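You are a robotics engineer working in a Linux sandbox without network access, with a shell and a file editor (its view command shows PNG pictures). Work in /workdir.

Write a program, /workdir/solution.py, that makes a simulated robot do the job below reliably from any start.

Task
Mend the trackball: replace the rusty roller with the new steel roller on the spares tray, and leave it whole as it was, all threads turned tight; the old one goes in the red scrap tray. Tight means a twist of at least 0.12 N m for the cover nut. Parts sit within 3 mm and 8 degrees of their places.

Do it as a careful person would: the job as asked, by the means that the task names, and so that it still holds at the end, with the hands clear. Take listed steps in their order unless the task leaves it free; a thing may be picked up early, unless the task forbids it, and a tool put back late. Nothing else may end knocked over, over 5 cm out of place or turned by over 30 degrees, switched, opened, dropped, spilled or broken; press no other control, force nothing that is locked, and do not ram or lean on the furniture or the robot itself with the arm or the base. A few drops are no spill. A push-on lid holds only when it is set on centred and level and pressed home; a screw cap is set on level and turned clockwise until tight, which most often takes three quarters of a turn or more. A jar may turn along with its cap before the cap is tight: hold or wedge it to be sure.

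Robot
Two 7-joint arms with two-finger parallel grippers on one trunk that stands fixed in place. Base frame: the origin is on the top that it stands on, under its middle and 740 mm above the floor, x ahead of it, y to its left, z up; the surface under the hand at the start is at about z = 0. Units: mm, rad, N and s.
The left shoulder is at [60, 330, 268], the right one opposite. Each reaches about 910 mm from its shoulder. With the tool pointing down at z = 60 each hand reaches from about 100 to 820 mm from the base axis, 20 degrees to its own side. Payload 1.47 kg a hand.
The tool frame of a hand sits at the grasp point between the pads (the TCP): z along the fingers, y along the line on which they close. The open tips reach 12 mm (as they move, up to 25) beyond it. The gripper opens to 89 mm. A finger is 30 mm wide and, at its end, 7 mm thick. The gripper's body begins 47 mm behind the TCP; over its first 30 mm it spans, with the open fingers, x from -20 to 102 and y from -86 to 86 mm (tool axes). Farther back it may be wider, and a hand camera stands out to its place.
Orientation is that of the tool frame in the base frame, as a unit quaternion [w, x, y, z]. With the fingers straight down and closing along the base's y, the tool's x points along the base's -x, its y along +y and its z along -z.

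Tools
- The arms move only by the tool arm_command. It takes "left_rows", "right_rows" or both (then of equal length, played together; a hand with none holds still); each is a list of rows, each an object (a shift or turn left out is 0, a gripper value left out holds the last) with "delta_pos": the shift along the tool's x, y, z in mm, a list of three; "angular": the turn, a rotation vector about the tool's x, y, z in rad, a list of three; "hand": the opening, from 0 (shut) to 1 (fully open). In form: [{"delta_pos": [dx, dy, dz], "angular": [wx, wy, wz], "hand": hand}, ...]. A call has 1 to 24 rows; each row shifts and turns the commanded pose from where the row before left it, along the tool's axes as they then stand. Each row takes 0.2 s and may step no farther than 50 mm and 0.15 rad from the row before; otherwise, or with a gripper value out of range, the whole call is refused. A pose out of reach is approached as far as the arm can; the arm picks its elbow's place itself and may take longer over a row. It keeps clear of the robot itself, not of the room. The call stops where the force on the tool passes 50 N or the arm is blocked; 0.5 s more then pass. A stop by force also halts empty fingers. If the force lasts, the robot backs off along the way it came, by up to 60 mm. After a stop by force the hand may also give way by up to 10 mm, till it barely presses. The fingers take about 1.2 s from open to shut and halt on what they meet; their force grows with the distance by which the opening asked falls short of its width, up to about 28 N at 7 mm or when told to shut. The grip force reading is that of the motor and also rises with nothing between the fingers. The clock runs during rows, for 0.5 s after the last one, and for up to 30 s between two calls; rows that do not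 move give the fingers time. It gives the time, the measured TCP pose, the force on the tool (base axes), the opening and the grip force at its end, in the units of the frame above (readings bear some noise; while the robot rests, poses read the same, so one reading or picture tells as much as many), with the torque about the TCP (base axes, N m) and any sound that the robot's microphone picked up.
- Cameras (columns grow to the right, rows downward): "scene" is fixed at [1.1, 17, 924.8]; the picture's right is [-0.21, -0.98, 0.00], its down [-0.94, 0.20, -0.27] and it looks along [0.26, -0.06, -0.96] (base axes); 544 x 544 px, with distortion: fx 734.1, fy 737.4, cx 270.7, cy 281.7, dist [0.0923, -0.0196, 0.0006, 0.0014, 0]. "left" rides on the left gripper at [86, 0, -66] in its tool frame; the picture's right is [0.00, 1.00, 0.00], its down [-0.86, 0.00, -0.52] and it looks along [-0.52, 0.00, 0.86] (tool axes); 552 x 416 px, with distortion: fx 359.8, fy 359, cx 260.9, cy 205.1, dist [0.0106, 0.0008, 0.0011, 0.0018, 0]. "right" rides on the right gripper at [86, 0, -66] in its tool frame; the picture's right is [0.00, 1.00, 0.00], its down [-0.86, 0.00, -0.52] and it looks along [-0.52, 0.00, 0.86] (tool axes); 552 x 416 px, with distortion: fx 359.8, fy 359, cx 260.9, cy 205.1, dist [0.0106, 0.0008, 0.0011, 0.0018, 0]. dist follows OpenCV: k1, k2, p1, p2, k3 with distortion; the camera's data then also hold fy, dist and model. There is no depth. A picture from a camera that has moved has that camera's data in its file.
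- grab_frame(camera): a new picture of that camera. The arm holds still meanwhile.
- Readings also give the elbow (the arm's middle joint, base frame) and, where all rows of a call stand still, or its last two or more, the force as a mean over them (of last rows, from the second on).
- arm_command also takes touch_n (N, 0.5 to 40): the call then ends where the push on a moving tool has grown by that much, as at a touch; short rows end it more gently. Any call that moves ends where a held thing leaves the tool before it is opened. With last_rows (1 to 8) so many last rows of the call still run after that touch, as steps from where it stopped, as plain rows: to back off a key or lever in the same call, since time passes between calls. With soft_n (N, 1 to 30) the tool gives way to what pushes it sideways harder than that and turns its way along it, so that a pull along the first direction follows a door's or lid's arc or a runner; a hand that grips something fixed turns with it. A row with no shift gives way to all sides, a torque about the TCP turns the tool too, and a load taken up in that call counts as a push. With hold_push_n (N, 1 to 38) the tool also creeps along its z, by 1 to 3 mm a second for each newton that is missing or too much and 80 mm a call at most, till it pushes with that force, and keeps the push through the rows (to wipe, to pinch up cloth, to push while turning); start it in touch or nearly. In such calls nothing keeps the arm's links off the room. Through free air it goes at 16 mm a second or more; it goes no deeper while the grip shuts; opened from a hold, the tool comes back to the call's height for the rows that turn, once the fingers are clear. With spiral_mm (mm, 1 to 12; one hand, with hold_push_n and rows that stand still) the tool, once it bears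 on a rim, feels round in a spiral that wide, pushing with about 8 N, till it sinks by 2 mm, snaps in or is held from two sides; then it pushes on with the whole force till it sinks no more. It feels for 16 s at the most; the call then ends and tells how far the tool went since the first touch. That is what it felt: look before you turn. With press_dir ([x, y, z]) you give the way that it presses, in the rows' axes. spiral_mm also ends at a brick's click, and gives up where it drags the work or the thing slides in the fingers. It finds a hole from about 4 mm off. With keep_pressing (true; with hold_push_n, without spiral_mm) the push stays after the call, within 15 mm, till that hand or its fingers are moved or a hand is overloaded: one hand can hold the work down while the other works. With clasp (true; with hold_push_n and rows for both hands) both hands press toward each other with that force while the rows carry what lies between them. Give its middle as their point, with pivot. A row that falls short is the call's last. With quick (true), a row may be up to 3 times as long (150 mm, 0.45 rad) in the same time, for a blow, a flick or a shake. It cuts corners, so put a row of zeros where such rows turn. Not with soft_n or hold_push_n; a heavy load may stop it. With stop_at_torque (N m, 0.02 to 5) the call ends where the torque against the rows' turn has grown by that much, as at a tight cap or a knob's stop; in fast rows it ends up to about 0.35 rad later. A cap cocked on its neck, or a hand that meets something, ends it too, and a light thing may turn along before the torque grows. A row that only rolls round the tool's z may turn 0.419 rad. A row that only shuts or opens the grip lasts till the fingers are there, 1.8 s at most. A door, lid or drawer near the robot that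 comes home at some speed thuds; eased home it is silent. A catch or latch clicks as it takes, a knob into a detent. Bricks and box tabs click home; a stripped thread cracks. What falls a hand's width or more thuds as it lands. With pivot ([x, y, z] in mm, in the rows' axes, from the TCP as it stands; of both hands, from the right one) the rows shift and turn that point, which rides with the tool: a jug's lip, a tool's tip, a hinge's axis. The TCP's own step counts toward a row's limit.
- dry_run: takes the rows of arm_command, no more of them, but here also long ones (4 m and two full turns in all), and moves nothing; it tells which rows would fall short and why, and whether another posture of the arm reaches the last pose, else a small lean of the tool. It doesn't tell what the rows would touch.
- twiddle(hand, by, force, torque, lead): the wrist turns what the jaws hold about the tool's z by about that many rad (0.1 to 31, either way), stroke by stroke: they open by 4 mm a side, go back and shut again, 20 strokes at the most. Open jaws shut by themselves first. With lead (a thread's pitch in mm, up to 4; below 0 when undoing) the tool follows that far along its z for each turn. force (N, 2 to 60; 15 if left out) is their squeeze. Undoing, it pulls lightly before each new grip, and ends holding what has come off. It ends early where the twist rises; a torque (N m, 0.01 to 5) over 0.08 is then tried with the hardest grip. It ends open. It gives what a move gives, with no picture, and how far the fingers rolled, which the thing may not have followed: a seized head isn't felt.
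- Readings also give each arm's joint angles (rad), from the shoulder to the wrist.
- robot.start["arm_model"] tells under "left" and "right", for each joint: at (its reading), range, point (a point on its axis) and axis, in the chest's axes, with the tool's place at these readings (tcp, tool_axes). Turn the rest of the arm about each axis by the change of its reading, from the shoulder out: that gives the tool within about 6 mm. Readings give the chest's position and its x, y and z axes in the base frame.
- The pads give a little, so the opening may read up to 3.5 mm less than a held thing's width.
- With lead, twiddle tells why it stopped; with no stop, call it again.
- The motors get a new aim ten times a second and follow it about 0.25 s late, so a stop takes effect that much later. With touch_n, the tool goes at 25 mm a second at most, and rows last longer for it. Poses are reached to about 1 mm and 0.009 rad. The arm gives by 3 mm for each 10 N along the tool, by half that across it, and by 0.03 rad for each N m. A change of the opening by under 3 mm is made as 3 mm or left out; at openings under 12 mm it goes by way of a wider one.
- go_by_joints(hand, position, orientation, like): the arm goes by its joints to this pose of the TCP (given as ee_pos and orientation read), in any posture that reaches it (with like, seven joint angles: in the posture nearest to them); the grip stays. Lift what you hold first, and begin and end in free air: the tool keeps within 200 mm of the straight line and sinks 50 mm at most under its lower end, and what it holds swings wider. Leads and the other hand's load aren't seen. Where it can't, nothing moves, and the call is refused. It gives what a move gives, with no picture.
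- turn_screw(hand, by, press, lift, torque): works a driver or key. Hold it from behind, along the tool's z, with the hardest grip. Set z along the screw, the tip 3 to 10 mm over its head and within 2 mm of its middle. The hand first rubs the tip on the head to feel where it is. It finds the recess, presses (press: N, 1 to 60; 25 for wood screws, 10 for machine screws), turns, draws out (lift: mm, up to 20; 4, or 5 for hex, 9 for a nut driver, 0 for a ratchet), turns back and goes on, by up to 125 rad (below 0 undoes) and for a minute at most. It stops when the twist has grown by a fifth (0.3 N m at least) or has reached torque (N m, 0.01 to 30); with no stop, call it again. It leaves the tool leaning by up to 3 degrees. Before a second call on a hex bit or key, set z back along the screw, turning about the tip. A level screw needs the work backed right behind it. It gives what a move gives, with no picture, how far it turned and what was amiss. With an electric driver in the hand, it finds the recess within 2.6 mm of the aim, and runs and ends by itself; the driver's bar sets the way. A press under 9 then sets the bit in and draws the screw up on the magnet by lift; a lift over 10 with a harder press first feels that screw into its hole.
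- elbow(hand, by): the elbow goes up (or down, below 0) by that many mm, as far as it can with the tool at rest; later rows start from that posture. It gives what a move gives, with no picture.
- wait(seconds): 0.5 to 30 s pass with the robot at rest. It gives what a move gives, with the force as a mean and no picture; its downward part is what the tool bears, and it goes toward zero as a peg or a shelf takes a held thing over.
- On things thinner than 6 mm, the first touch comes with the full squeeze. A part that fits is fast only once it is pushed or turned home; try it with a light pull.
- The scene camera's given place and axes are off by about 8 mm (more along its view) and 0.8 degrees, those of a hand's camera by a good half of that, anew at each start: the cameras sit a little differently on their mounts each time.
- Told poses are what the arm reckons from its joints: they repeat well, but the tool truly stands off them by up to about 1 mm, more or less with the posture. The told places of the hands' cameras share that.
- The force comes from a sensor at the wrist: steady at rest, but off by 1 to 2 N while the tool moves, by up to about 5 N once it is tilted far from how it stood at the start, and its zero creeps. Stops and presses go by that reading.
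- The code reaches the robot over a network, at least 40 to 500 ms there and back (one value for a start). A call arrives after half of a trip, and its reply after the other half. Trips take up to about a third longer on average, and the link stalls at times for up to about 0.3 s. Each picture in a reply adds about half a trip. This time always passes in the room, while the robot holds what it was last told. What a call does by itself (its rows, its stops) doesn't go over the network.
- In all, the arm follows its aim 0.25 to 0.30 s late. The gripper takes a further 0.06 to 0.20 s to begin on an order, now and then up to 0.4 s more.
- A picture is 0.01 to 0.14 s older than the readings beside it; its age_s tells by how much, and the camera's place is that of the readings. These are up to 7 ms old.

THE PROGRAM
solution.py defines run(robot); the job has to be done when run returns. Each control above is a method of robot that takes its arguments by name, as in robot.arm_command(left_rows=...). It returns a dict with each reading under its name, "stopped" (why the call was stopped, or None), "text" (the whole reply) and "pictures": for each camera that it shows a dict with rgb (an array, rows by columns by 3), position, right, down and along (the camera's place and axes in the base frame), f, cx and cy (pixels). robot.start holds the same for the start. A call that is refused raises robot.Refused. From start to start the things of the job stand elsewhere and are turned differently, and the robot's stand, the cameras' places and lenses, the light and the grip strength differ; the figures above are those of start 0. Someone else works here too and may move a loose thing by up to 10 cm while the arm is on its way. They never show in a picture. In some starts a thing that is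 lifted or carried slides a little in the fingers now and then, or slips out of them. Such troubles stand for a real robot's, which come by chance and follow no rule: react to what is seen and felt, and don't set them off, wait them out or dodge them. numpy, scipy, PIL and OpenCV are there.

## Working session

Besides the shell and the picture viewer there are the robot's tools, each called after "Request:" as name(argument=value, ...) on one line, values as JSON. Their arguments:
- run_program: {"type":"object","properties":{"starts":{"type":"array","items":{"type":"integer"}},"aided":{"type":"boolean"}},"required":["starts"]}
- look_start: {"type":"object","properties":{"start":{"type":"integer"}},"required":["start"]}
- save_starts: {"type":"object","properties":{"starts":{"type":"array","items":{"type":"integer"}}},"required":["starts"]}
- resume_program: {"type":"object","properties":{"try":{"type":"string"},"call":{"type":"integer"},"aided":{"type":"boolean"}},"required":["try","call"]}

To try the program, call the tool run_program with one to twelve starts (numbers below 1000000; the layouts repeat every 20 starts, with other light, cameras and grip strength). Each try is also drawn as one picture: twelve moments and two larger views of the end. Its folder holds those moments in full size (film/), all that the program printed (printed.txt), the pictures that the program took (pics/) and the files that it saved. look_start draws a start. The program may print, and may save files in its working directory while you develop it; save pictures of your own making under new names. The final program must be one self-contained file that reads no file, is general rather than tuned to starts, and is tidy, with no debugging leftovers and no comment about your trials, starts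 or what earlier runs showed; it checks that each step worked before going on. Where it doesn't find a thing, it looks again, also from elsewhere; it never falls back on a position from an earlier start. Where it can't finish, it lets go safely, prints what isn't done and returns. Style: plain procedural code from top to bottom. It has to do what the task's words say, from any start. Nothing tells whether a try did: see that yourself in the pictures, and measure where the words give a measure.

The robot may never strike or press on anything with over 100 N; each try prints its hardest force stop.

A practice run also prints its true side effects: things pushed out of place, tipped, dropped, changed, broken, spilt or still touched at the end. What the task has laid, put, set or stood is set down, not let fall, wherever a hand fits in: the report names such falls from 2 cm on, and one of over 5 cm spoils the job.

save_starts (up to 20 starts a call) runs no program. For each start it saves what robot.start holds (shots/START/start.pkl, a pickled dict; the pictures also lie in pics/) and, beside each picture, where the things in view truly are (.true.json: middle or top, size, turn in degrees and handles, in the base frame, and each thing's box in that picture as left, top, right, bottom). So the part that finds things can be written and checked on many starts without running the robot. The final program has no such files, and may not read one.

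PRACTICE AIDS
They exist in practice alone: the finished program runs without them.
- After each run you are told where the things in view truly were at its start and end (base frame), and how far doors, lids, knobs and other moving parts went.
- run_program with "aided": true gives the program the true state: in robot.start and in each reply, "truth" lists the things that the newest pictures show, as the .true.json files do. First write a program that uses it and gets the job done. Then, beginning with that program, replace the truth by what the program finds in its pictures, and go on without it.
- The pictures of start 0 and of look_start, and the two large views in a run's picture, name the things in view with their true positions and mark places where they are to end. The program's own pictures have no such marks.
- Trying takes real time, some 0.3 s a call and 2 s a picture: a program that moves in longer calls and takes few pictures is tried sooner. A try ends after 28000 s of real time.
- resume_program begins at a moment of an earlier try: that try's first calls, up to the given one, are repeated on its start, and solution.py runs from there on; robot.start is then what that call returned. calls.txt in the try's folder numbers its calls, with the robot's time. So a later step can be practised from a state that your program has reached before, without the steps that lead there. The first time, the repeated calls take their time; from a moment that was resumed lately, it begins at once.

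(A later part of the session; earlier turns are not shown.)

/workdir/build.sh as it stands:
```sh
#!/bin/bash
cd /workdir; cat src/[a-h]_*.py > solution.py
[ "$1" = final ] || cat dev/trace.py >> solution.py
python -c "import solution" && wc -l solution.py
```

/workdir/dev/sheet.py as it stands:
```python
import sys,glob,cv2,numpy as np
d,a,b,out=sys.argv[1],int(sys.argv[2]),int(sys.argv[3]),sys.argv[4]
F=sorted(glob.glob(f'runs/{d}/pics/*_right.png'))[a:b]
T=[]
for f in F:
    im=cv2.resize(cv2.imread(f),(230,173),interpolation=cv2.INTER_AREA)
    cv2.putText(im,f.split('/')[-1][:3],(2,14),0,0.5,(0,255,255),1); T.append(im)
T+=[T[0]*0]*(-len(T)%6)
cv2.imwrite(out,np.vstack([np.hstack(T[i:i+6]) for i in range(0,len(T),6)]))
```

```bash
cd /workdir && ./build.sh final && rm -rf src_v6 && cp -r src src_v6 && cp solution.py dev/final_v6.py && md5sum solution.py && awk 'length>118{print FILENAME": "FNR": "length}' solution.py; grep -n -i -E "truth|open\(|pickle|imwrite|start [0-9]|debug|trial" solution.py; python -m pyflakes solution.py 2>&1 | head; python - <<'E'
import ast,re
s=open('/workdir/solution.py').read()
t=ast.parse(s)
names=[n.name for n in t.body if isinstance(n,(ast.FunctionDef,ast.ClassDef))]
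for n in t.body:
    if isinstance(n,ast.Assign):
        names+=[x.id for tg in n.targets for x in ast.walk(tg) if isinstance(x,ast.Name)]
print('unused:',[n for n in names if len(re.findall(r'\b'+n+r'\b',s))<2])
E
diff dev/final_v5.py solution.py
```

```text
1338 solution.py
57406eb051a2818d95810ba407d20585  solution.py
python3.13: No module named pyflakes
unused: []
6a7,8
> from contextlib import suppress
> from itertools import tee
315a318,321
> def shoulder_to_wrist(poses):
>     return poses[..., :3] + 247 * axes(poses)[..., 2] - SHOULDER
> 
> 
318,319c324
<     up = axes(poses)[..., 2]
<     arm = poses[..., :3] + 247 * up - SHOULDER
---
>     up, arm = axes(poses)[..., 2], shoulder_to_wrist(poses)
382,386c387,394
< def unwind():
<     """Bring the arm back to its usual posture, high over the work, if its shoulder has wound up."""
<     if abs(job.now['right_joint angles'][2]) > 1.1:
<         play(rows_along(route(pose(HOME)) or [hand()], 45))
<         if hand()[2] > 250:
---
> def go_home():
>     """Bring the empty hand high over the work, with the arm in its usual posture."""
>     upright = pose(hand()[:4])
>     if abs(hand()[4]) > 40 and fits(upright):
>         move(upright)
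>     play(rows_along(route(pose(HOME)) or [hand()], 45))
>     if hand()[2] > 250:
>         with suppress(job.robot.Refused):
390,393c398,399
< def travel(goals):
<     """Go to hover over the first of the goals that can be reached, and return that goal."""
<     if not job.held:
<         unwind()
---
> def go_over(goals):
>     """Go to hover over the first of the goals that can be reached; return that goal, or None."""
401a408,424
>     return None
> 
> 
> def travel(goals):
>     """Go over one of the goals and return it; if there is no way from here, go by the middle."""
>     shoulder_wound = abs(job.now['right_joint angles'][2]) > 1.1
>     if shoulder_wound and not job.held:
>         go_home()
>     for choice in tee(goals):
>         goal = go_over(choice)
>         if goal is not None:
>             return goal
>         if job.held:
>             now = hand()
>             go_over([pose(MIDDLE, now[2], now[3] + bearing(MIDDLE) - bearing(now), now[4:])])
>         else:
>             go_home()
552,553c575,576
<                for away in (near, near + 50, near + 120) for pitch in (0, -15, 15, 30)
<                for share in (1, 0.7, 1.3, 0.4))
---
>                for shares in ((1, 0.7, 1.3, 0.4), (-2, 0)) for away in (near, near + 50, near + 120)
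>                for pitch in (0, -15, 15, 30) for share in shares)
617,622c640,641
< def examine(thing, guess):
<     """Look at a place from two sides; tell whether the thing is there, and note how it lies."""
<     try:
<         views = close_views(thing, guess)
<     except OutOfReach:
<         return False
---
> def recognise(thing, views, guess):
>     """Tell whether close views show a thing near a place, and note how it lies."""
636a656,662
> def examine(thing, guess):
>     """Look at a place from two sides and tell whether the thing is there."""
>     with suppress(OutOfReach):
>         return recognise(thing, close_views(thing, guess), guess)
>     return False
> 
> 
638c664,669
<     """The most likely places of a thing in some views of the table."""
---
>     """The most likely places of a thing in some views; those near its last one and untried count more."""
>     def promise(worth, where):
>         far = thing.pose is not None and distance(where, thing.pose) > 140
>         tried = sum(distance(where, blank) < 20 for blank in thing.blanks)
>         return worth * odds(thing, where) * 0.6 ** (far + tried)
> 
643c674
<     for worth, where in sorted(found, key=lambda f: -f[0] * odds(thing, f[1])):
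---
>     for worth, where in sorted(found, key=lambda f: -promise(*f)):
648a680,689
> def follow_up(thing, views):
>     """Examine the most likely places of a thing in some views, and tell whether it was found."""
>     for guess in guesses(thing, views):
>         if examine(thing, guess):
>             thing.blanks = []
>             return True
>         thing.blanks.append(guess)
>     return False
> 
> 
650,657c691,699
<     """Look for a thing where it was last seen, and then all over the table."""
<     if thing.pose is not None and odds(thing, thing.pose) > 0.5 and examine(thing, thing.pose):
<         return
<     for sweep in SWEEPS:
<         if any(examine(thing, guess) for guess in guesses(thing, survey(sweep))):
<             return
<     thing.doubts = []
<     raise Trouble(f'the {thing.name} is nowhere to be seen')
---
>     """Look for a thing at and around the place where it was last seen, and then all over the table."""
>     if thing.pose is not None and odds(thing, thing.pose) > 0.5:
>         with suppress(OutOfReach):
>             views = close_views(thing, thing.pose)
>             if recognise(thing, views, thing.pose) or follow_up(thing, views):
>                 return
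>     if not any(follow_up(thing, survey(sweep)) for sweep in SWEEPS):
>         thing.doubts = []
>         raise Trouble(f'the {thing.name} is nowhere to be seen')
748c790,792
<         return *crowding(goal, thing), no_way_back, round(abs(goal[4])) + 12 * strained, offset, wound > 120
---
>         askew = thing.period and abs(wrap(goal[3] - thing.pose[3], 90)) > 5
>         lean = round(abs(goal[4])) + 12 * strained
>         return *crowding(goal, thing), askew, no_way_back, lean, offset, wound > 120
758c802,803
<     stances = [(pitch, -10 * np.sign(pitch)) for pitch in (0, -15, -25, 15, -35, 25, -45, 35)]
---
>     goals = [grip_at(thing.pose, *handle, pitch, -10 * np.sign(pitch), thing.handle)
>              for pitch in (0, -15, -25, 15, -35, 25, -45, 35) for handle in (odd if pitch else handles)]
760,762c805,806
<         stances += [(0, 10), (0, -10)]
<     goals = [grip_at(thing.pose, *handle, pitch, offset, thing.handle) for pitch, offset in stances
<              for handle in (odd if pitch else handles)]
---
>         goals += [grip_at(thing.pose, 0, turn + 90 * thing.misses, 0, offset, thing.handle)
>                   for offset in (10, -10, 13, -13) for turn in range(0, 360, 15)]
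886c930,931
<                for goal in holding(spot + pose(0, 0, 0, 0, -70) for spot in spots if thing.fallen)]
---
>                for goal in holding(spot + pose(0, 0, 0, 0, -70) for spot in spots if thing.fallen)
>                if np.linalg.norm(shoulder_to_wrist(goal)) > 270]
889c934
<         if lean[0] < 5 or (lean < [63, 20]).all() and not any(crowding(goal, thing)):
---
>         if (lean < [63, 20]).all() and (lean[0] < 5 or not any(crowding(goal, thing))):
1117c1162
<                 if not any(examine(other, guess) for guess in guesses(other, views)):
---
>                 if not follow_up(other, views):
1276c1321,1322
<         thing.pose, thing.on, thing.sure, thing.misses, thing.doubts = None, None, False, 0, []
---
>         thing.pose, thing.on, thing.sure, thing.misses = None, None, False, 0
>         thing.doubts, thing.blanks = [], []
```

Request:
run_program(starts=[120,121,122,123,124,125,126,127,128,129])

```text
start 120: the program ran to its end; ended at 956 s after 621 calls; force stops 0; side effects: none; picture: runs/043_start120/film.png
truly, at the start (base frame, mm): trackball case middle [248.0, -97.0, 22.0], turned -106.0 degrees; steel roller middle [100.0, -177.0, 8.0], turned 139.0 degrees; ball middle [248.0, -97.0, 41.0], turned -106.0 degrees; trackball cover middle [248.0, -97.0, 46.0], turned -106.0 degrees; cover nut middle [266.0, -32.0, 44.0], turned -106.0 degrees; cover nut middle [230.0, -163.0, 44.0], turned -106.0 degrees; red scrap tray top [323.0, 87.0, 4.0], turned 86.0 degrees; leaflet middle [506.0, -133.0, 133.0], turned -84.0 degrees; scrap tray middle [323.0, 87.0, 12.0], turned -94.0 degrees; spares tray middle [224.0, -320.0, 8.0], turned -84.0 degrees
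truly, at the end (base frame, mm): trackball case middle [248.0, -100.0, 22.0], turned -106.0 degrees; ball middle [248.0, -100.0, 41.0], turned -106.0 degrees; trackball cover middle [249.0, -100.0, 46.0], turned -106.0 degrees; cover nut middle [267.0, -34.0, 44.0], turned 179.0 degrees; cover nut middle [229.0, -165.0, 44.0], turned 134.0 degrees; rusty roller middle [323.0, 87.0, 12.0], turned 117.0 degrees; red scrap tray top [323.0, 87.0, 4.0], turned 86.0 degrees; scrap tray middle [323.0, 87.0, 12.0], turned -94.0 degrees; leaflet middle [506.0, -133.0, 133.0], turned -84.0 degrees; spares tray middle [224.0, -320.0, 8.0], turned -84.0 degrees
The trackball is mended.

start 121: the program ran to its end; ended at 922 s after 626 calls; force stops 0; side effects: none; picture: runs/043_start121/film.png
truly, at the start (base frame, mm): trackball case middle [218.0, -97.0, 22.0], turned -98.0 degrees; steel roller middle [391.0, -211.0, 8.0], turned -105.0 degrees; ball middle [218.0, -97.0, 41.0], turned -98.0 degrees; trackball cover middle [218.0, -97.0, 46.0], turned -98.0 degrees; cover nut middle [228.0, -30.0, 44.0], turned -98.0 degrees; cover nut middle [208.0, -164.0, 44.0], turned -98.0 degrees; red scrap tray top [388.0, 94.0, 4.0], turned 88.0 degrees; leaflet middle [560.0, -81.0, 133.0], turned -90.0 degrees; scrap tray middle [388.0, 94.0, 12.0], turned -92.0 degrees; spares tray middle [260.0, -380.0, 8.0], turned -73.0 degrees
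truly, at the end (base frame, mm): trackball case middle [217.0, -99.0, 22.0], turned -98.0 degrees; steel roller middle [241.0, -102.0, 22.0], turned 82.0 degrees; ball middle [217.0, -99.0, 41.0], turned -99.0 degrees; trackball cover middle [217.0, -100.0, 46.0], turned -98.0 degrees; cover nut middle [227.0, -32.0, 44.0], turned 154.0 degrees; cover nut middle [208.0, -167.0, 44.0], turned -84.0 degrees; rusty roller middle [388.0, 97.0, 12.0], turned 88.0 degrees; red scrap tray top [388.0, 94.0, 4.0], turned 88.0 degrees; scrap tray middle [388.0, 94.0, 12.0], turned -92.0 degrees; leaflet middle [560.0, -81.0, 133.0], turned -90.0 degrees; spares tray middle [260.0, -380.0, 8.0], turned -73.0 degrees
put_cover_on: the arm was stopped on its way
The trackball is mended.

start 122: the program ran to its end; ended at 933 s after 618 calls; force stops 0; side effects: none; picture: runs/043_start122/film.png
truly, at the start (base frame, mm): trackball case middle [278.0, -134.0, 22.0], turned -40.0 degrees; steel roller middle [356.0, -302.0, 8.0], turned 65.0 degrees; ball middle [278.0, -134.0, 41.0], turned -40.0 degrees; trackball cover middle [278.0, -134.0, 46.0], turned -40.0 degrees; cover nut middle [226.0, -90.0, 44.0], turned -40.0 degrees; cover nut middle [329.0, -177.0, 44.0], turned -40.0 degrees; red scrap tray top [363.0, 119.0, 4.0], turned 74.0 degrees; leaflet middle [556.0, -125.0, 133.0], turned -95.0 degrees; scrap tray middle [363.0, 119.0, 12.0], turned -106.0 degrees; spares tray middle [241.0, -371.0, 8.0], turned -103.0 degrees
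truly, at the end (base frame, mm): trackball case middle [276.0, -135.0, 22.0], turned -41.0 degrees; ball middle [276.0, -135.0, 41.0], turned -38.0 degrees; trackball cover middle [276.0, -135.0, 46.0], turned -40.0 degrees; cover nut middle [224.0, -91.0, 44.0], turned -152.0 degrees; cover nut middle [328.0, -179.0, 44.0], turned 152.0 degrees; rusty roller middle [362.0, 120.0, 12.0], turned 74.0 degrees; red scrap tray top [363.0, 119.0, 4.0], turned 74.0 degrees; scrap tray middle [363.0, 119.0, 12.0], turned -106.0 degrees; spares tray middle [241.0, -371.0, 8.0], turned -103.0 degrees; leaflet middle [556.0, -125.0, 133.0], turned -95.0 degrees
put_nut_on: the nut did not catch its thread
The trackball is mended.

start 123: the program ran to its end; ended at 918 s after 622 calls; force stops 0; side effects: none; picture: runs/043_start123/film.png
truly, at the start (base frame, mm): trackball case middle [285.0, -74.0, 22.0], turned -78.0 degrees; steel roller middle [116.0, -243.0, 8.0], turned -18.0 degrees; ball middle [285.0, -74.0, 41.0], turned -78.0 degrees; trackball cover middle [285.0, -74.0, 46.0], turned -78.0 degrees; cover nut middle [271.0, -7.0, 44.0], turned -78.0 degrees; cover nut middle [299.0, -141.0, 44.0], turned -78.0 degrees; red scrap tray top [312.0, 167.0, 4.0], turned 86.0 degrees; leaflet middle [514.0, -33.0, 133.0], turned -91.0 degrees; scrap tray middle [312.0, 167.0, 12.0], turned -94.0 degrees; spares tray middle [253.0, -307.0, 8.0], turned -70.0 degrees
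truly, at the end (base frame, mm): trackball case middle [282.0, -78.0, 22.0], turned -77.0 degrees; ball middle [282.0, -78.0, 41.0], turned -77.0 degrees; trackball cover middle [282.0, -77.0, 46.0], turned -77.0 degrees; cover nut middle [267.0, -11.0, 44.0], turned 146.0 degrees; cover nut middle [298.0, -144.0, 44.0], turned 141.0 degrees; rusty roller middle [311.0, 167.0, 12.0], turned -95.0 degrees; red scrap tray top [312.0, 167.0, 4.0], turned 86.0 degrees; scrap tray middle [312.0, 167.0, 12.0], turned -94.0 degrees; leaflet middle [514.0, -33.0, 133.0], turned -91.0 degrees; spares tray middle [253.0, -307.0, 8.0], turned -70.0 degrees
The trackball is mended.

start 124: the program ran to its end; ended at 1081 s after 612 calls; force stops 0; side effects: none; picture: runs/043_start124/film.png
truly, at the start (base frame, mm): trackball case middle [171.0, -20.0, 22.0], turned -89.0 degrees; steel roller middle [306.0, 24.0, 8.0], turned -8.0 degrees; ball middle [171.0, -20.0, 41.0], turned -89.0 degrees; trackball cover middle [171.0, -20.0, 46.0], turned -89.0 degrees; cover nut middle [170.0, 48.0, 44.0], turned -89.0 degrees; cover nut middle [172.0, -88.0, 44.0], turned -89.0 degrees; red scrap tray top [347.0, 129.0, 4.0], turned 120.0 degrees; scrap tray middle [347.0, 129.0, 12.0], turned -60.0 degrees; leaflet middle [553.0, -59.0, 133.0], turned -94.0 degrees; spares tray middle [239.0, -323.0, 8.0], turned -91.0 degrees
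truly, at the end (base frame, mm): trackball case middle [171.0, -21.0, 22.0], turned -89.0 degrees; ball middle [171.0, -21.0, 41.0], turned -90.0 degrees; trackball cover middle [171.0, -20.0, 46.0], turned -89.0 degrees; cover nut middle [170.0, 47.0, 44.0], turned 120.0 degrees; cover nut middle [172.0, -89.0, 44.0], turned 80.0 degrees; rusty roller middle [345.0, 131.0, 12.0], turned 120.0 degrees; red scrap tray top [347.0, 129.0, 4.0], turned 120.0 degrees; scrap tray middle [347.0, 129.0, 12.0], turned -60.0 degrees; leaflet middle [553.0, -59.0, 133.0], turned -94.0 degrees; spares tray middle [239.0, -323.0, 8.0], turned -91.0 degrees
The trackball is mended.

start 125: the program ran to its end; ended at 1013 s after 606 calls; force stops 0; side effects: none; picture: runs/043_start125/film.png
truly, at the start (base frame, mm): trackball case middle [314.0, -99.0, 22.0], turned -124.0 degrees; steel roller middle [342.0, -307.0, 15.0], turned 39.0 degrees; ball middle [314.0, -99.0, 41.0], turned -124.0 degrees; trackball cover middle [314.0, -99.0, 46.0], turned -124.0 degrees; cover nut middle [352.0, -43.0, 44.0], turned -124.0 degrees; cover nut middle [275.0, -155.0, 44.0], turned -124.0 degrees; red scrap tray top [373.0, 94.0, 4.0], turned 73.0 degrees; leaflet middle [559.0, -95.0, 133.0], turned -91.0 degrees; scrap tray middle [373.0, 94.0, 12.0], turned -107.0 degrees; spares tray middle [272.0, -339.0, 8.0], turned -93.0 degrees
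truly, at the end (base frame, mm): trackball case middle [313.0, -101.0, 22.0], turned -124.0 degrees; ball middle [313.0, -100.0, 41.0], turned -125.0 degrees; trackball cover middle [312.0, -100.0, 46.0], turned -124.0 degrees; cover nut middle [351.0, -44.0, 44.0], turned -43.0 degrees; cover nut middle [274.0, -157.0, 44.0], turned 103.0 degrees; rusty roller middle [373.0, 94.0, 12.0], turned 104.0 degrees; red scrap tray top [373.0, 94.0, 4.0], turned 73.0 degrees; scrap tray middle [373.0, 94.0, 12.0], turned -107.0 degrees; leaflet middle [559.0, -95.0, 133.0], turned -91.0 degrees; spares tray middle [272.0, -339.0, 8.0], turned -93.0 degrees
The trackball is mended.

start 126: the program ran to its end; ended at 924 s after 650 calls; force stops 0; side effects: none; picture: runs/043_start126/film.png
truly, at the start (base frame, mm): trackball case middle [161.0, -51.0, 22.0], turned -65.0 degrees; steel roller middle [356.0, -107.0, 8.0], turned 156.0 degrees; ball middle [161.0, -51.0, 41.0], turned -65.0 degrees; trackball cover middle [161.0, -51.0, 46.0], turned -65.0 degrees; cover nut middle [133.0, 11.0, 44.0], turned -65.0 degrees; cover nut middle [190.0, -113.0, 44.0], turned -65.0 degrees; red scrap tray top [380.0, 104.0, 4.0], turned 94.0 degrees; leaflet middle [558.0, -105.0, 133.0], turned -95.0 degrees; scrap tray middle [380.0, 104.0, 12.0], turned -86.0 degrees; spares tray middle [292.0, -363.0, 8.0], turned -60.0 degrees
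truly, at the end (base frame, mm): trackball case middle [160.0, -53.0, 22.0], turned -66.0 degrees; ball middle [160.0, -53.0, 41.0], turned -65.0 degrees; trackball cover middle [159.0, -53.0, 46.0], turned -66.0 degrees; cover nut middle [132.0, 9.0, 44.0], turned 38.0 degrees; cover nut middle [188.0, -115.0, 44.0], turned 166.0 degrees; rusty roller middle [379.0, 108.0, 12.0], turned 95.0 degrees; red scrap tray top [380.0, 104.0, 4.0], turned 94.0 degrees; scrap tray middle [380.0, 104.0, 12.0], turned -86.0 degrees; spares tray middle [292.0, -363.0, 8.0], turned -60.0 degrees; leaflet middle [558.0, -105.0, 133.0], turned -95.0 degrees
The trackball is mended.

start 127: the program ran to its end; ended at 1189 s after 809 calls; force stops 0; side effects: none; picture: runs/043_start127/film.png
truly, at the start (base frame, mm): trackball case middle [188.0, -103.0, 22.0], turned -63.0 degrees; steel roller middle [346.0, -201.0, 8.0], turned 122.0 degrees; ball middle [188.0, -103.0, 41.0], turned -63.0 degrees; trackball cover middle [188.0, -103.0, 46.0], turned -63.0 degrees; cover nut middle [157.0, -43.0, 44.0], turned -63.0 degrees; cover nut middle [219.0, -163.0, 44.0], turned -63.0 degrees; red scrap tray top [313.0, 107.0, 4.0], turned 90.0 degrees; leaflet middle [488.0, -85.0, 133.0], turned -89.0 degrees; spares tray middle [228.0, -353.0, 8.0], turned -101.0 degrees; scrap tray middle [313.0, 107.0, 12.0], turned -90.0 degrees
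truly, at the end (base frame, mm): trackball case middle [187.0, -105.0, 22.0], turned -63.0 degrees; ball middle [187.0, -105.0, 41.0], turned -61.0 degrees; trackball cover middle [187.0, -104.0, 46.0], turned -62.0 degrees; cover nut middle [155.0, -44.0, 44.0], turned -15.0 degrees; cover nut middle [218.0, -165.0, 44.0], turned 174.0 degrees; rusty roller middle [312.0, 108.0, 12.0], turned -90.0 degrees; red scrap tray top [313.0, 107.0, 4.0], turned 90.0 degrees; scrap tray middle [313.0, 107.0, 12.0], turned -90.0 degrees; leaflet middle [488.0, -85.0, 133.0], turned -89.0 degrees; spares tray middle [228.0, -353.0, 8.0], turned -101.0 degrees
fit_new_roller: the steel roller does not lie as it should
put_nut_on: the grip on the nut missed
put_nut_on: the arm was stopped on its way
The trackball is mended.

start 128: the program ran to its end; ended at 1058 s after 725 calls; force stops 0; side effects: none; picture: runs/043_start128/film.png
truly, at the start (base frame, mm): trackball case middle [155.0, -106.0, 22.0], turned -77.0 degrees; steel roller middle [366.0, -159.0, 8.0], turned -35.0 degrees; ball middle [155.0, -106.0, 41.0], turned -77.0 degrees; trackball cover middle [155.0, -106.0, 46.0], turned -77.0 degrees; cover nut middle [139.0, -40.0, 44.0], turned -77.0 degrees; cover nut middle [170.0, -172.0, 44.0], turned -77.0 degrees; red scrap tray top [368.0, 79.0, 4.0], turned 83.0 degrees; leaflet middle [539.0, -145.0, 133.0], turned -92.0 degrees; scrap tray middle [368.0, 79.0, 12.0], turned -97.0 degrees; spares tray middle [270.0, -369.0, 8.0], turned -82.0 degrees
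truly, at the end (base frame, mm): trackball case middle [157.0, -101.0, 22.0], turned -76.0 degrees; steel roller middle [180.0, -96.0, 22.0], turned 104.0 degrees; ball middle [157.0, -101.0, 41.0], turned -75.0 degrees; trackball cover middle [157.0, -101.0, 46.0], turned -76.0 degrees; cover nut middle [141.0, -35.0, 44.0], turned 95.0 degrees; cover nut middle [173.0, -167.0, 44.0], turned 68.0 degrees; rusty roller middle [369.0, 82.0, 12.0], turned 83.0 degrees; red scrap tray top [368.0, 79.0, 4.0], turned 83.0 degrees; scrap tray middle [368.0, 79.0, 12.0], turned -97.0 degrees; spares tray middle [270.0, -369.0, 8.0], turned -82.0 degrees; leaflet middle [539.0, -145.0, 133.0], turned -92.0 degrees
put_nut_on: the grip on the nut missed
The trackball is mended.

start 129: the program ran to its end; ended at 1116 s after 598 calls; force stops 0; side effects: none; picture: runs/043_start129/film.png
truly, at the start (base frame, mm): trackball case middle [168.0, -48.0, 22.0], turned -112.0 degrees; steel roller middle [304.0, -277.0, 17.0], turned -157.0 degrees; ball middle [168.0, -48.0, 41.0], turned -112.0 degrees; trackball cover middle [168.0, -48.0, 46.0], turned -112.0 degrees; cover nut middle [194.0, 15.0, 44.0], turned -112.0 degrees; cover nut middle [143.0, -111.0, 44.0], turned -112.0 degrees; red scrap tray top [354.0, 62.0, 4.0], turned 72.0 degrees; scrap tray middle [354.0, 62.0, 12.0], turned -108.0 degrees; leaflet middle [564.0, -106.0, 133.0], turned -92.0 degrees; spares tray middle [258.0, -312.0, 8.0], turned -75.0 degrees
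truly, at the end (base frame, mm): trackball case middle [168.0, -51.0, 22.0], turned -111.0 degrees; ball middle [168.0, -51.0, 41.0], turned -111.0 degrees; trackball cover middle [168.0, -51.0, 46.0], turned -111.0 degrees; cover nut middle [192.0, 13.0, 44.0], turned 112.0 degrees; cover nut middle [143.0, -114.0, 44.0], turned 131.0 degrees; rusty roller middle [354.0, 62.0, 12.0], turned 103.0 degrees; red scrap tray top [354.0, 62.0, 4.0], turned 72.0 degrees; scrap tray middle [354.0, 62.0, 12.0], turned -108.0 degrees; spares tray middle [258.0, -312.0, 8.0], turned -75.0 degrees; leaflet middle [564.0, -106.0, 133.0], turned -92.0 degrees
The trackball is mended.
```

```bash
cd /workdir; ls runs/043_start121/ runs/043_start121/pics | head -20; head -3 runs/043_start121/calls.txt; grep -v -E "^[0-9]+ [0-9.]+ s [a-z_]+$" runs/043_start12*/calls.txt | head; for s in 120 121 122 123 124 125 126 127 128 129; do echo $s $(ls runs/043_start$s/pics/*_right.png | wc -l); done; cat runs/043_start121/pics/$(ls runs/043_start121/pics | grep json | sed -n 5p)
```

```text
runs/043_start121/:
calls.txt
film
film.png
pics
printed.txt
solution.py

runs/043_start121/pics:
000_left.json
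000_left.png
000_right.json
000_right.png
000_scene.json
000_scene.png
010_right.json
010_right.png
014_right.json
014_right.png
017_right.json
1 0.8 s arm_command
2 2.5 s go_by_joints
3 4.0 s go_by_joints
120 54
121 58
122 56
123 54
124 53
125 54
126 53
127 79
128 64
129 54
{"position": [388.4, -71.4, 412.2], "right": [-0.0051, -1.0, 0.0062], "down": [-0.9816, 0.0062, 0.191], "along": [-0.191, -0.0051, -0.9816], "f": 359.8, "cx": 260.9, "cy": 205.1, "fy": 359.0, "dist": [0.0106, 0.0008, 0.0011, 0.0018, 0], "model": "radial", "age_s": 0.025}
```

View /workdir/runs/043_start127/film.png

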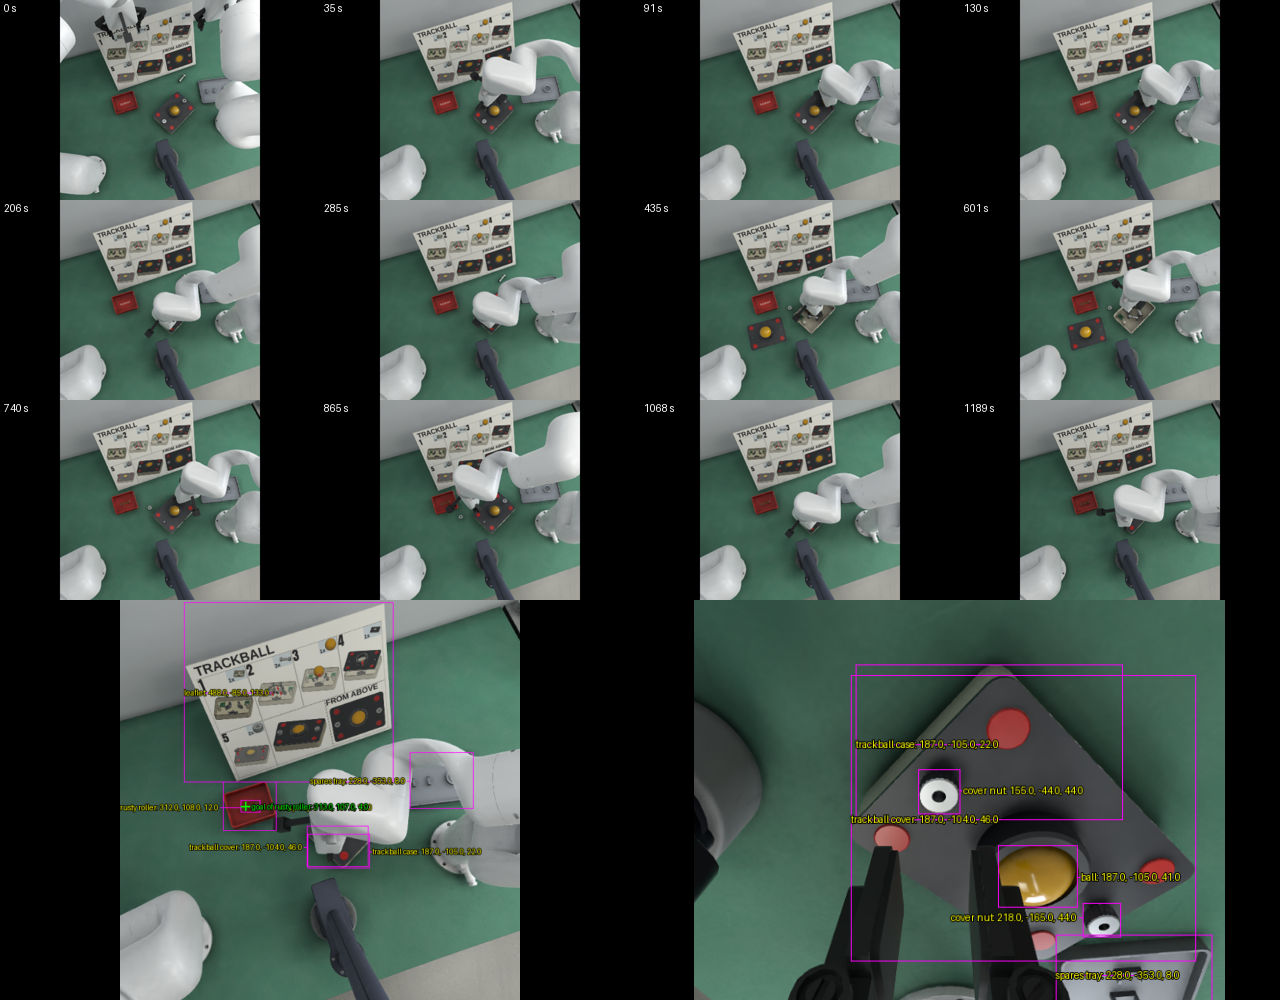

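```bash
cd /workdir && cat > dev/seated.py <<'E'
import sys,glob,cv2,numpy as np
T=[]
for d in sys.argv[2:]:
    F=sorted(glob.glob(f'runs/{d}/pics/*_right.png'),key=lambda f:int(f.split('/')[-1].split('_')[0]))
    def yellow(f):
        h=cv2.cvtColor(cv2.imread(f),cv2.COLOR_BGR2HSV)
        return ((h[...,0]>15)&(h[...,0]<35)&(h[...,1]>140))[230:400,200:330].mean()
    held=[i for i,f in enumerate(F) if yellow(f)>0.55]
    k=held[-1]
    while k-1 in held: k-=1
    im=cv2.imread(F[k-3])[0:330,90:440].copy()
    cv2.putText(im,d[9:]+' '+F[k-3].split('/')[-1][:3],(2,18),0,0.6,(0,255,255),2); T.append(im); print(d,held)
T+=[T[0]*0]*(-len(T)%5)
cv2.imwrite(sys.argv[1],np.vstack([np.hstack(T[i:i+5]) for i in range(0,len(T),5)]))
E
python dev/seated.py dev/seat1.png $(cd runs; ls -d 043_*)
```

```text
043_start120 [23, 39]
043_start121 [23, 38]
043_start122 [23, 38]
043_start123 [23, 39]
043_start124 [23, 38]
043_start125 [23, 39]
043_start126 [23, 38]
043_start127 [23, 50]
043_start128 [26, 41]
043_start129 [23, 39]
```

View /workdir/dev/seat1.png

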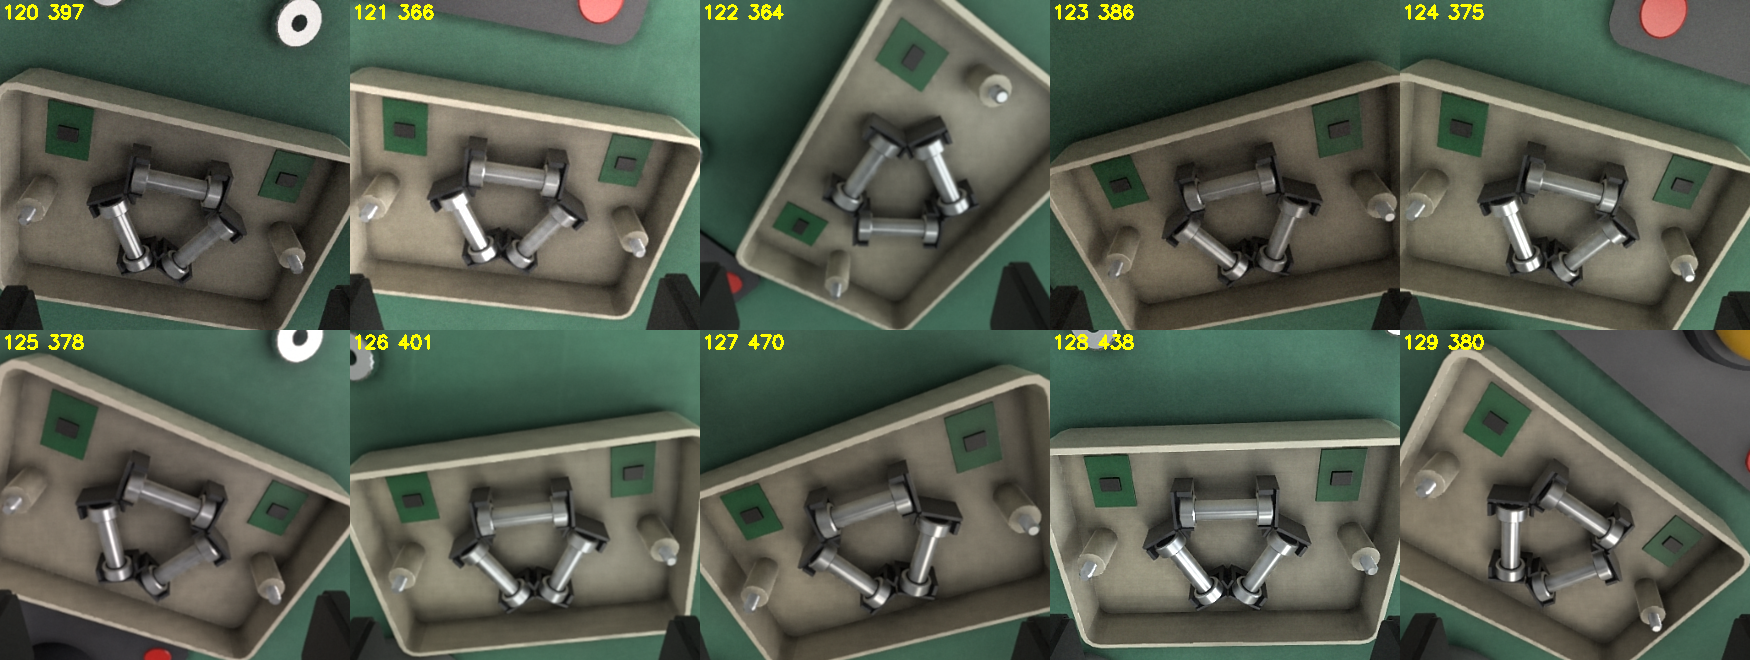

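Request:
run_program(starts=[130,131,132,133,134,135,136,137,138,139])

```text
start 130: the program ran to its end; ended at 1104 s after 623 calls; force stops 0; side effects: none; picture: runs/044_start130/film.png
truly, at the start (base frame, mm): trackball case middle [307.0, -36.0, 22.0], turned -102.0 degrees; steel roller middle [159.0, -108.0, 8.0], turned 71.0 degrees; ball middle [307.0, -36.0, 41.0], turned -102.0 degrees; trackball cover middle [307.0, -36.0, 46.0], turned -102.0 degrees; cover nut middle [320.0, 30.0, 44.0], turned -102.0 degrees; cover nut middle [293.0, -103.0, 44.0], turned -102.0 degrees; red scrap tray top [394.0, 163.0, 4.0], turned 88.0 degrees; scrap tray middle [394.0, 163.0, 12.0], turned -92.0 degrees; leaflet middle [565.0, -41.0, 133.0], turned -88.0 degrees; spares tray middle [296.0, -284.0, 8.0], turned -108.0 degrees
truly, at the end (base frame, mm): trackball case middle [304.0, -38.0, 22.0], turned -101.0 degrees; ball middle [304.0, -38.0, 41.0], turned -101.0 degrees; trackball cover middle [303.0, -37.0, 46.0], turned -101.0 degrees; cover nut middle [317.0, 29.0, 44.0], turned 9.0 degrees; cover nut middle [290.0, -104.0, 44.0], turned 151.0 degrees; rusty roller middle [395.0, 167.0, 12.0], turned 88.0 degrees; red scrap tray top [394.0, 163.0, 4.0], turned 88.0 degrees; scrap tray middle [394.0, 163.0, 12.0], turned -92.0 degrees; leaflet middle [565.0, -41.0, 133.0], turned -88.0 degrees; spares tray middle [296.0, -284.0, 8.0], turned -108.0 degrees
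take_cover_off: the arm was stopped on its way
The trackball is mended.

start 131: the program ran to its end; ended at 965 s after 618 calls; force stops 0; side effects: none; picture: runs/044_start131/film.png
truly, at the start (base frame, mm): trackball case middle [191.0, 77.0, 22.0], turned -34.0 degrees; steel roller middle [238.0, -107.0, 8.0], turned -137.0 degrees; ball middle [191.0, 77.0, 41.0], turned -34.0 degrees; trackball cover middle [191.0, 77.0, 46.0], turned -34.0 degrees; cover nut middle [135.0, 115.0, 44.0], turned -34.0 degrees; cover nut middle [247.0, 38.0, 44.0], turned -34.0 degrees; red scrap tray top [373.0, 175.0, 4.0], turned 88.0 degrees; leaflet middle [552.0, -22.0, 133.0], turned -94.0 degrees; scrap tray middle [373.0, 175.0, 12.0], turned -92.0 degrees
truly, at the end (base frame, mm): trackball case middle [191.0, 75.0, 22.0], turned -35.0 degrees; ball middle [191.0, 75.0, 41.0], turned -35.0 degrees; trackball cover middle [191.0, 75.0, 46.0], turned -35.0 degrees; cover nut middle [135.0, 114.0, 44.0], turned -155.0 degrees; cover nut middle [247.0, 36.0, 44.0], turned -159.0 degrees; rusty roller middle [376.0, 176.0, 12.0], turned -63.0 degrees; red scrap tray top [373.0, 175.0, 4.0], turned 88.0 degrees; scrap tray middle [373.0, 175.0, 12.0], turned -92.0 degrees; leaflet middle [552.0, -22.0, 133.0], turned -94.0 degrees; spares tray middle [265.0, -284.0, 8.0], turned -94.0 degrees
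The trackball is mended.

start 132: the program ran to its end; ended at 951 s after 649 calls; force stops 0; side effects: none; picture: runs/044_start132/film.png
truly, at the start (base frame, mm): trackball case middle [188.0, 103.0, 22.0], turned -134.0 degrees; steel roller middle [243.0, -69.0, 8.0], turned -11.0 degrees; ball middle [188.0, 103.0, 41.0], turned -134.0 degrees; trackball cover middle [188.0, 103.0, 46.0], turned -134.0 degrees; cover nut middle [235.0, 152.0, 44.0], turned -134.0 degrees; cover nut middle [140.0, 54.0, 44.0], turned -134.0 degrees; red scrap tray top [365.0, 181.0, 4.0], turned 89.0 degrees; leaflet middle [535.0, 9.0, 133.0], turned -89.0 degrees; scrap tray middle [365.0, 181.0, 12.0], turned -91.0 degrees; spares tray middle [252.0, -280.0, 8.0], turned -84.0 degrees
truly, at the end (base frame, mm): trackball case middle [188.0, 101.0, 22.0], turned -134.0 degrees; ball middle [188.0, 101.0, 41.0], turned -127.0 degrees; trackball cover middle [188.0, 102.0, 46.0], turned -134.0 degrees; cover nut middle [235.0, 151.0, 44.0], turned -153.0 degrees; cover nut middle [141.0, 52.0, 44.0], turned -16.0 degrees; rusty roller middle [364.0, 181.0, 12.0], turned 119.0 degrees; red scrap tray top [365.0, 181.0, 4.0], turned 89.0 degrees; scrap tray middle [365.0, 181.0, 12.0], turned -91.0 degrees; leaflet middle [535.0, 9.0, 133.0], turned -89.0 degrees
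The trackball is mended.

start 133: the program ran to its end; ended at 1098 s after 688 calls; force stops 0; side effects: none; picture: runs/044_start133/film.png
truly, at the start (base frame, mm): trackball case middle [213.0, -139.0, 22.0], turned -71.0 degrees; steel roller middle [53.0, -205.0, 8.0], turned -135.0 degrees; ball middle [213.0, -139.0, 41.0], turned -71.0 degrees; trackball cover middle [213.0, -139.0, 46.0], turned -71.0 degrees; cover nut middle [191.0, -75.0, 44.0], turned -71.0 degrees; cover nut middle [235.0, -204.0, 44.0], turned -71.0 degrees; red scrap tray top [259.0, 112.0, 4.0], turned 95.0 degrees; leaflet middle [456.0, -132.0, 133.0], turned -93.0 degrees; scrap tray middle [259.0, 112.0, 12.0], turned -85.0 degrees; spares tray middle [192.0, -361.0, 8.0], turned -89.0 degrees
truly, at the end (base frame, mm): trackball case middle [213.0, -142.0, 22.0], turned -71.0 degrees; ball middle [213.0, -142.0, 41.0], turned -69.0 degrees; trackball cover middle [213.0, -142.0, 46.0], turned -71.0 degrees; cover nut middle [190.0, -78.0, 44.0], turned 170.0 degrees; cover nut middle [235.0, -207.0, 44.0], turned -52.0 degrees; rusty roller middle [259.0, 111.0, 12.0], turned -55.0 degrees; red scrap tray top [259.0, 112.0, 4.0], turned 95.0 degrees; scrap tray middle [259.0, 112.0, 12.0], turned -85.0 degrees; leaflet middle [456.0, -132.0, 133.0], turned -93.0 degrees; spares tray middle [192.0, -361.0, 8.0], turned -89.0 degrees
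take_cover_off: the arm was stopped on its way
The trackball is mended.

start 134: the program ran to its end; ended at 1204 s after 682 calls; force stops 0; side effects: none; picture: runs/044_start134/film.png
truly, at the start (base frame, mm): trackball case middle [156.0, -109.0, 22.0], turned -60.0 degrees; steel roller middle [331.0, -125.0, 8.0], turned -10.0 degrees; ball middle [156.0, -109.0, 41.0], turned -60.0 degrees; trackball cover middle [156.0, -109.0, 46.0], turned -60.0 degrees; cover nut middle [122.0, -50.0, 44.0], turned -60.0 degrees; cover nut middle [190.0, -167.0, 44.0], turned -60.0 degrees; red scrap tray top [343.0, 73.0, 4.0], turned 76.0 degrees; leaflet middle [535.0, -152.0, 133.0], turned -92.0 degrees; spares tray middle [295.0, -365.0, 8.0], turned -94.0 degrees; scrap tray middle [343.0, 73.0, 12.0], turned -104.0 degrees
truly, at the end (base frame, mm): trackball case middle [155.0, -108.0, 22.0], turned -61.0 degrees; ball middle [155.0, -108.0, 41.0], turned -61.0 degrees; trackball cover middle [155.0, -108.0, 46.0], turned -61.0 degrees; cover nut middle [122.0, -49.0, 44.0], turned 29.0 degrees; cover nut middle [189.0, -168.0, 44.0], turned -56.0 degrees; rusty roller middle [343.0, 71.0, 12.0], turned -104.0 degrees; red scrap tray top [343.0, 73.0, 4.0], turned 76.0 degrees; scrap tray middle [343.0, 73.0, 12.0], turned -104.0 degrees; spares tray middle [295.0, -365.0, 8.0], turned -94.0 degrees; leaflet middle [535.0, -152.0, 133.0], turned -92.0 degrees
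The trackball is mended.

start 135: the program ran to its end; ended at 1029 s after 643 calls; force stops 0; side effects: none; picture: runs/044_start135/film.png
truly, at the start (base frame, mm): trackball case middle [212.0, -104.0, 22.0], turned -137.0 degrees; steel roller middle [57.0, -187.0, 8.0], turned -54.0 degrees; ball middle [212.0, -104.0, 41.0], turned -137.0 degrees; trackball cover middle [212.0, -104.0, 46.0], turned -137.0 degrees; cover nut middle [261.0, -58.0, 44.0], turned -137.0 degrees; cover nut middle [162.0, -151.0, 44.0], turned -137.0 degrees; red scrap tray top [346.0, 125.0, 4.0], turned 90.0 degrees; scrap tray middle [346.0, 125.0, 12.0], turned -90.0 degrees; leaflet middle [537.0, -119.0, 133.0], turned -92.0 degrees; spares tray middle [303.0, -367.0, 8.0], turned -80.0 degrees
truly, at the end (base frame, mm): trackball case middle [212.0, -106.0, 22.0], turned -137.0 degrees; ball middle [212.0, -106.0, 41.0], turned -136.0 degrees; trackball cover middle [211.0, -106.0, 46.0], turned -137.0 degrees; cover nut middle [261.0, -60.0, 44.0], turned 111.0 degrees; cover nut middle [162.0, -153.0, 44.0], turned -135.0 degrees; rusty roller middle [346.0, 128.0, 12.0], turned 90.0 degrees; red scrap tray top [346.0, 125.0, 4.0], turned 90.0 degrees; leaflet middle [537.0, -119.0, 133.0], turned -92.0 degrees; scrap tray middle [346.0, 125.0, 12.0], turned -90.0 degrees; spares tray middle [303.0, -367.0, 8.0], turned -80.0 degrees
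The trackball is mended.

start 136: the program ran to its end; ended at 990 s after 591 calls; force stops 0; side effects: none; picture: runs/044_start136/film.png
truly, at the start (base frame, mm): trackball case middle [302.0, -108.0, 22.0], turned -58.0 degrees; steel roller middle [424.0, -259.0, 8.0], turned 132.0 degrees; ball middle [302.0, -108.0, 41.0], turned -58.0 degrees; trackball cover middle [302.0, -108.0, 46.0], turned -58.0 degrees; cover nut middle [266.0, -51.0, 44.0], turned -58.0 degrees; cover nut middle [339.0, -166.0, 44.0], turned -58.0 degrees; red scrap tray top [348.0, 104.0, 4.0], turned 117.0 degrees; scrap tray middle [348.0, 104.0, 12.0], turned -63.0 degrees; leaflet middle [568.0, -144.0, 133.0], turned -87.0 degrees; spares tray middle [245.0, -370.0, 8.0], turned -83.0 degrees
truly, at the end (base frame, mm): trackball case middle [301.0, -110.0, 22.0], turned -57.0 degrees; steel roller middle [320.0, -98.0, 22.0], turned -57.0 degrees; ball middle [301.0, -110.0, 41.0], turned -54.0 degrees; trackball cover middle [301.0, -110.0, 46.0], turned -57.0 degrees; cover nut middle [264.0, -53.0, 44.0], turned -165.0 degrees; cover nut middle [338.0, -168.0, 44.0], turned 151.0 degrees; rusty roller middle [345.0, 102.0, 12.0], turned 117.0 degrees; red scrap tray top [348.0, 104.0, 4.0], turned 117.0 degrees; scrap tray middle [348.0, 104.0, 12.0], turned -63.0 degrees; leaflet middle [568.0, -144.0, 133.0], turned -87.0 degrees; spares tray middle [245.0, -370.0, 8.0], turned -83.0 degrees
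The trackball is mended.

start 137: the program ran to its end; ended at 978 s after 634 calls; force stops 0; side effects: none; picture: runs/044_start137/film.png
truly, at the start (base frame, mm): trackball case middle [193.0, -116.0, 22.0], turned -123.0 degrees; steel roller middle [331.0, -195.0, 8.0], turned -174.0 degrees; ball middle [193.0, -116.0, 41.0], turned -123.0 degrees; trackball cover middle [193.0, -116.0, 46.0], turned -123.0 degrees; cover nut middle [230.0, -59.0, 44.0], turned -123.0 degrees; cover nut middle [156.0, -173.0, 44.0], turned -123.0 degrees; red scrap tray top [382.0, 46.0, 4.0], turned 107.0 degrees; spares tray middle [306.0, -354.0, 8.0], turned -88.0 degrees; leaflet middle [571.0, -137.0, 133.0], turned -91.0 degrees; scrap tray middle [382.0, 46.0, 12.0], turned -73.0 degrees
truly, at the end (base frame, mm): trackball case middle [194.0, -116.0, 22.0], turned -124.0 degrees; ball middle [194.0, -116.0, 41.0], turned -121.0 degrees; trackball cover middle [194.0, -116.0, 46.0], turned -124.0 degrees; cover nut middle [232.0, -60.0, 44.0], turned 117.0 degrees; cover nut middle [156.0, -173.0, 44.0], turned -117.0 degrees; rusty roller middle [381.0, 49.0, 12.0], turned 107.0 degrees; red scrap tray top [382.0, 46.0, 4.0], turned 107.0 degrees; scrap tray middle [382.0, 46.0, 12.0], turned -73.0 degrees; spares tray middle [306.0, -354.0, 8.0], turned -88.0 degrees; leaflet middle [571.0, -137.0, 133.0], turned -91.0 degrees
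The trackball is mended.

start 138: the program ran to its end; ended at 1064 s after 590 calls; force stops 0; side effects: none; picture: runs/044_start138/film.png
truly, at the start (base frame, mm): trackball case middle [190.0, -59.0, 22.0], turned -79.0 degrees; steel roller middle [330.0, -195.0, 8.0], turned 53.0 degrees; ball middle [190.0, -59.0, 41.0], turned -79.0 degrees; trackball cover middle [190.0, -59.0, 46.0], turned -79.0 degrees; cover nut middle [177.0, 8.0, 44.0], turned -79.0 degrees; cover nut middle [204.0, -126.0, 44.0], turned -79.0 degrees; red scrap tray top [350.0, 81.0, 4.0], turned 97.0 degrees; leaflet middle [569.0, -148.0, 133.0], turned -88.0 degrees; scrap tray middle [350.0, 81.0, 12.0], turned -83.0 degrees; spares tray middle [277.0, -348.0, 8.0], turned -54.0 degrees
truly, at the end (base frame, mm): trackball case middle [189.0, -60.0, 22.0], turned -79.0 degrees; ball middle [189.0, -60.0, 41.0], turned -79.0 degrees; trackball cover middle [190.0, -60.0, 46.0], turned -79.0 degrees; cover nut middle [177.0, 6.0, 44.0], turned 151.0 degrees; cover nut middle [202.0, -127.0, 44.0], turned -79.0 degrees; rusty roller middle [349.0, 84.0, 12.0], turned 98.0 degrees; red scrap tray top [350.0, 81.0, 4.0], turned 97.0 degrees; scrap tray middle [350.0, 81.0, 12.0], turned -83.0 degrees; spares tray middle [277.0, -348.0, 8.0], turned -54.0 degrees; leaflet middle [569.0, -148.0, 133.0], turned -88.0 degrees
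The trackball is mended.

start 139: the program ran to its end; ended at 955 s after 593 calls; force stops 0; side effects: none; picture: runs/044_start139/film.png
truly, at the start (base frame, mm): trackball case middle [219.0, -92.0, 22.0], turned -86.0 degrees; steel roller middle [173.0, -239.0, 8.0], turned -48.0 degrees; ball middle [219.0, -92.0, 41.0], turned -86.0 degrees; trackball cover middle [219.0, -92.0, 46.0], turned -86.0 degrees; cover nut middle [215.0, -24.0, 44.0], turned -86.0 degrees; cover nut middle [224.0, -160.0, 44.0], turned -86.0 degrees; red scrap tray top [357.0, 51.0, 4.0], turned 88.0 degrees; leaflet middle [552.0, -84.0, 133.0], turned -87.0 degrees; scrap tray middle [357.0, 51.0, 12.0], turned -92.0 degrees; spares tray middle [278.0, -365.0, 8.0], turned -91.0 degrees
truly, at the end (base frame, mm): trackball case middle [220.0, -96.0, 22.0], turned -87.0 degrees; ball middle [220.0, -96.0, 41.0], turned -85.0 degrees; trackball cover middle [221.0, -95.0, 46.0], turned -86.0 degrees; cover nut middle [216.0, -28.0, 44.0], turned 149.0 degrees; cover nut middle [224.0, -164.0, 44.0], turned -81.0 degrees; rusty roller middle [357.0, 50.0, 12.0], turned -92.0 degrees; red scrap tray top [357.0, 51.0, 4.0], turned 88.0 degrees; scrap tray middle [357.0, 51.0, 12.0], turned -92.0 degrees; leaflet middle [552.0, -84.0, 133.0], turned -87.0 degrees; spares tray middle [278.0, -365.0, 8.0], turned -91.0 degrees
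The trackball is mended.
```

```bash
cd /workdir && python dev/seated.py dev/seat2.png $(cd runs; ls -d 044_*) && python dev/sheet.py 043_start121 42 54 dev/a.png && python dev/sheet.py 044_start130 16 28 dev/b.png && python dev/sheet.py 044_start133 16 28 dev/c.png && python - <<'E'
import cv2,numpy as np
cv2.imwrite('dev/tr1.png',np.vstack([np.pad(cv2.imread(f'dev/{n}.png'),((0,12),(0,0),(0,0)),constant_values=255) for n in 'abc']))
E
python dev/sheet.py 043_start127 31 49 dev/a.png && python dev/sheet.py 043_start127 59 77 dev/b.png && python dev/sheet.py 043_start128 50 62 dev/c.png && python - <<'E'
import cv2,numpy as np
cv2.imwrite('dev/tr2.png',np.vstack([np.pad(cv2.imread(f'dev/{n}.png'),((0,12),(0,0),(0,0)),constant_values=255) for n in 'abc']))
E
```

```text
044_start130 [29, 44]
044_start131 [23, 38]
044_start132 [23, 38]
044_start133 [29, 45]
044_start134 [26, 41]
044_start135 [26, 42]
044_start136 [23, 40]
044_start137 [26, 41]
044_start138 [23, 38]
044_start139 [23, 39]
```

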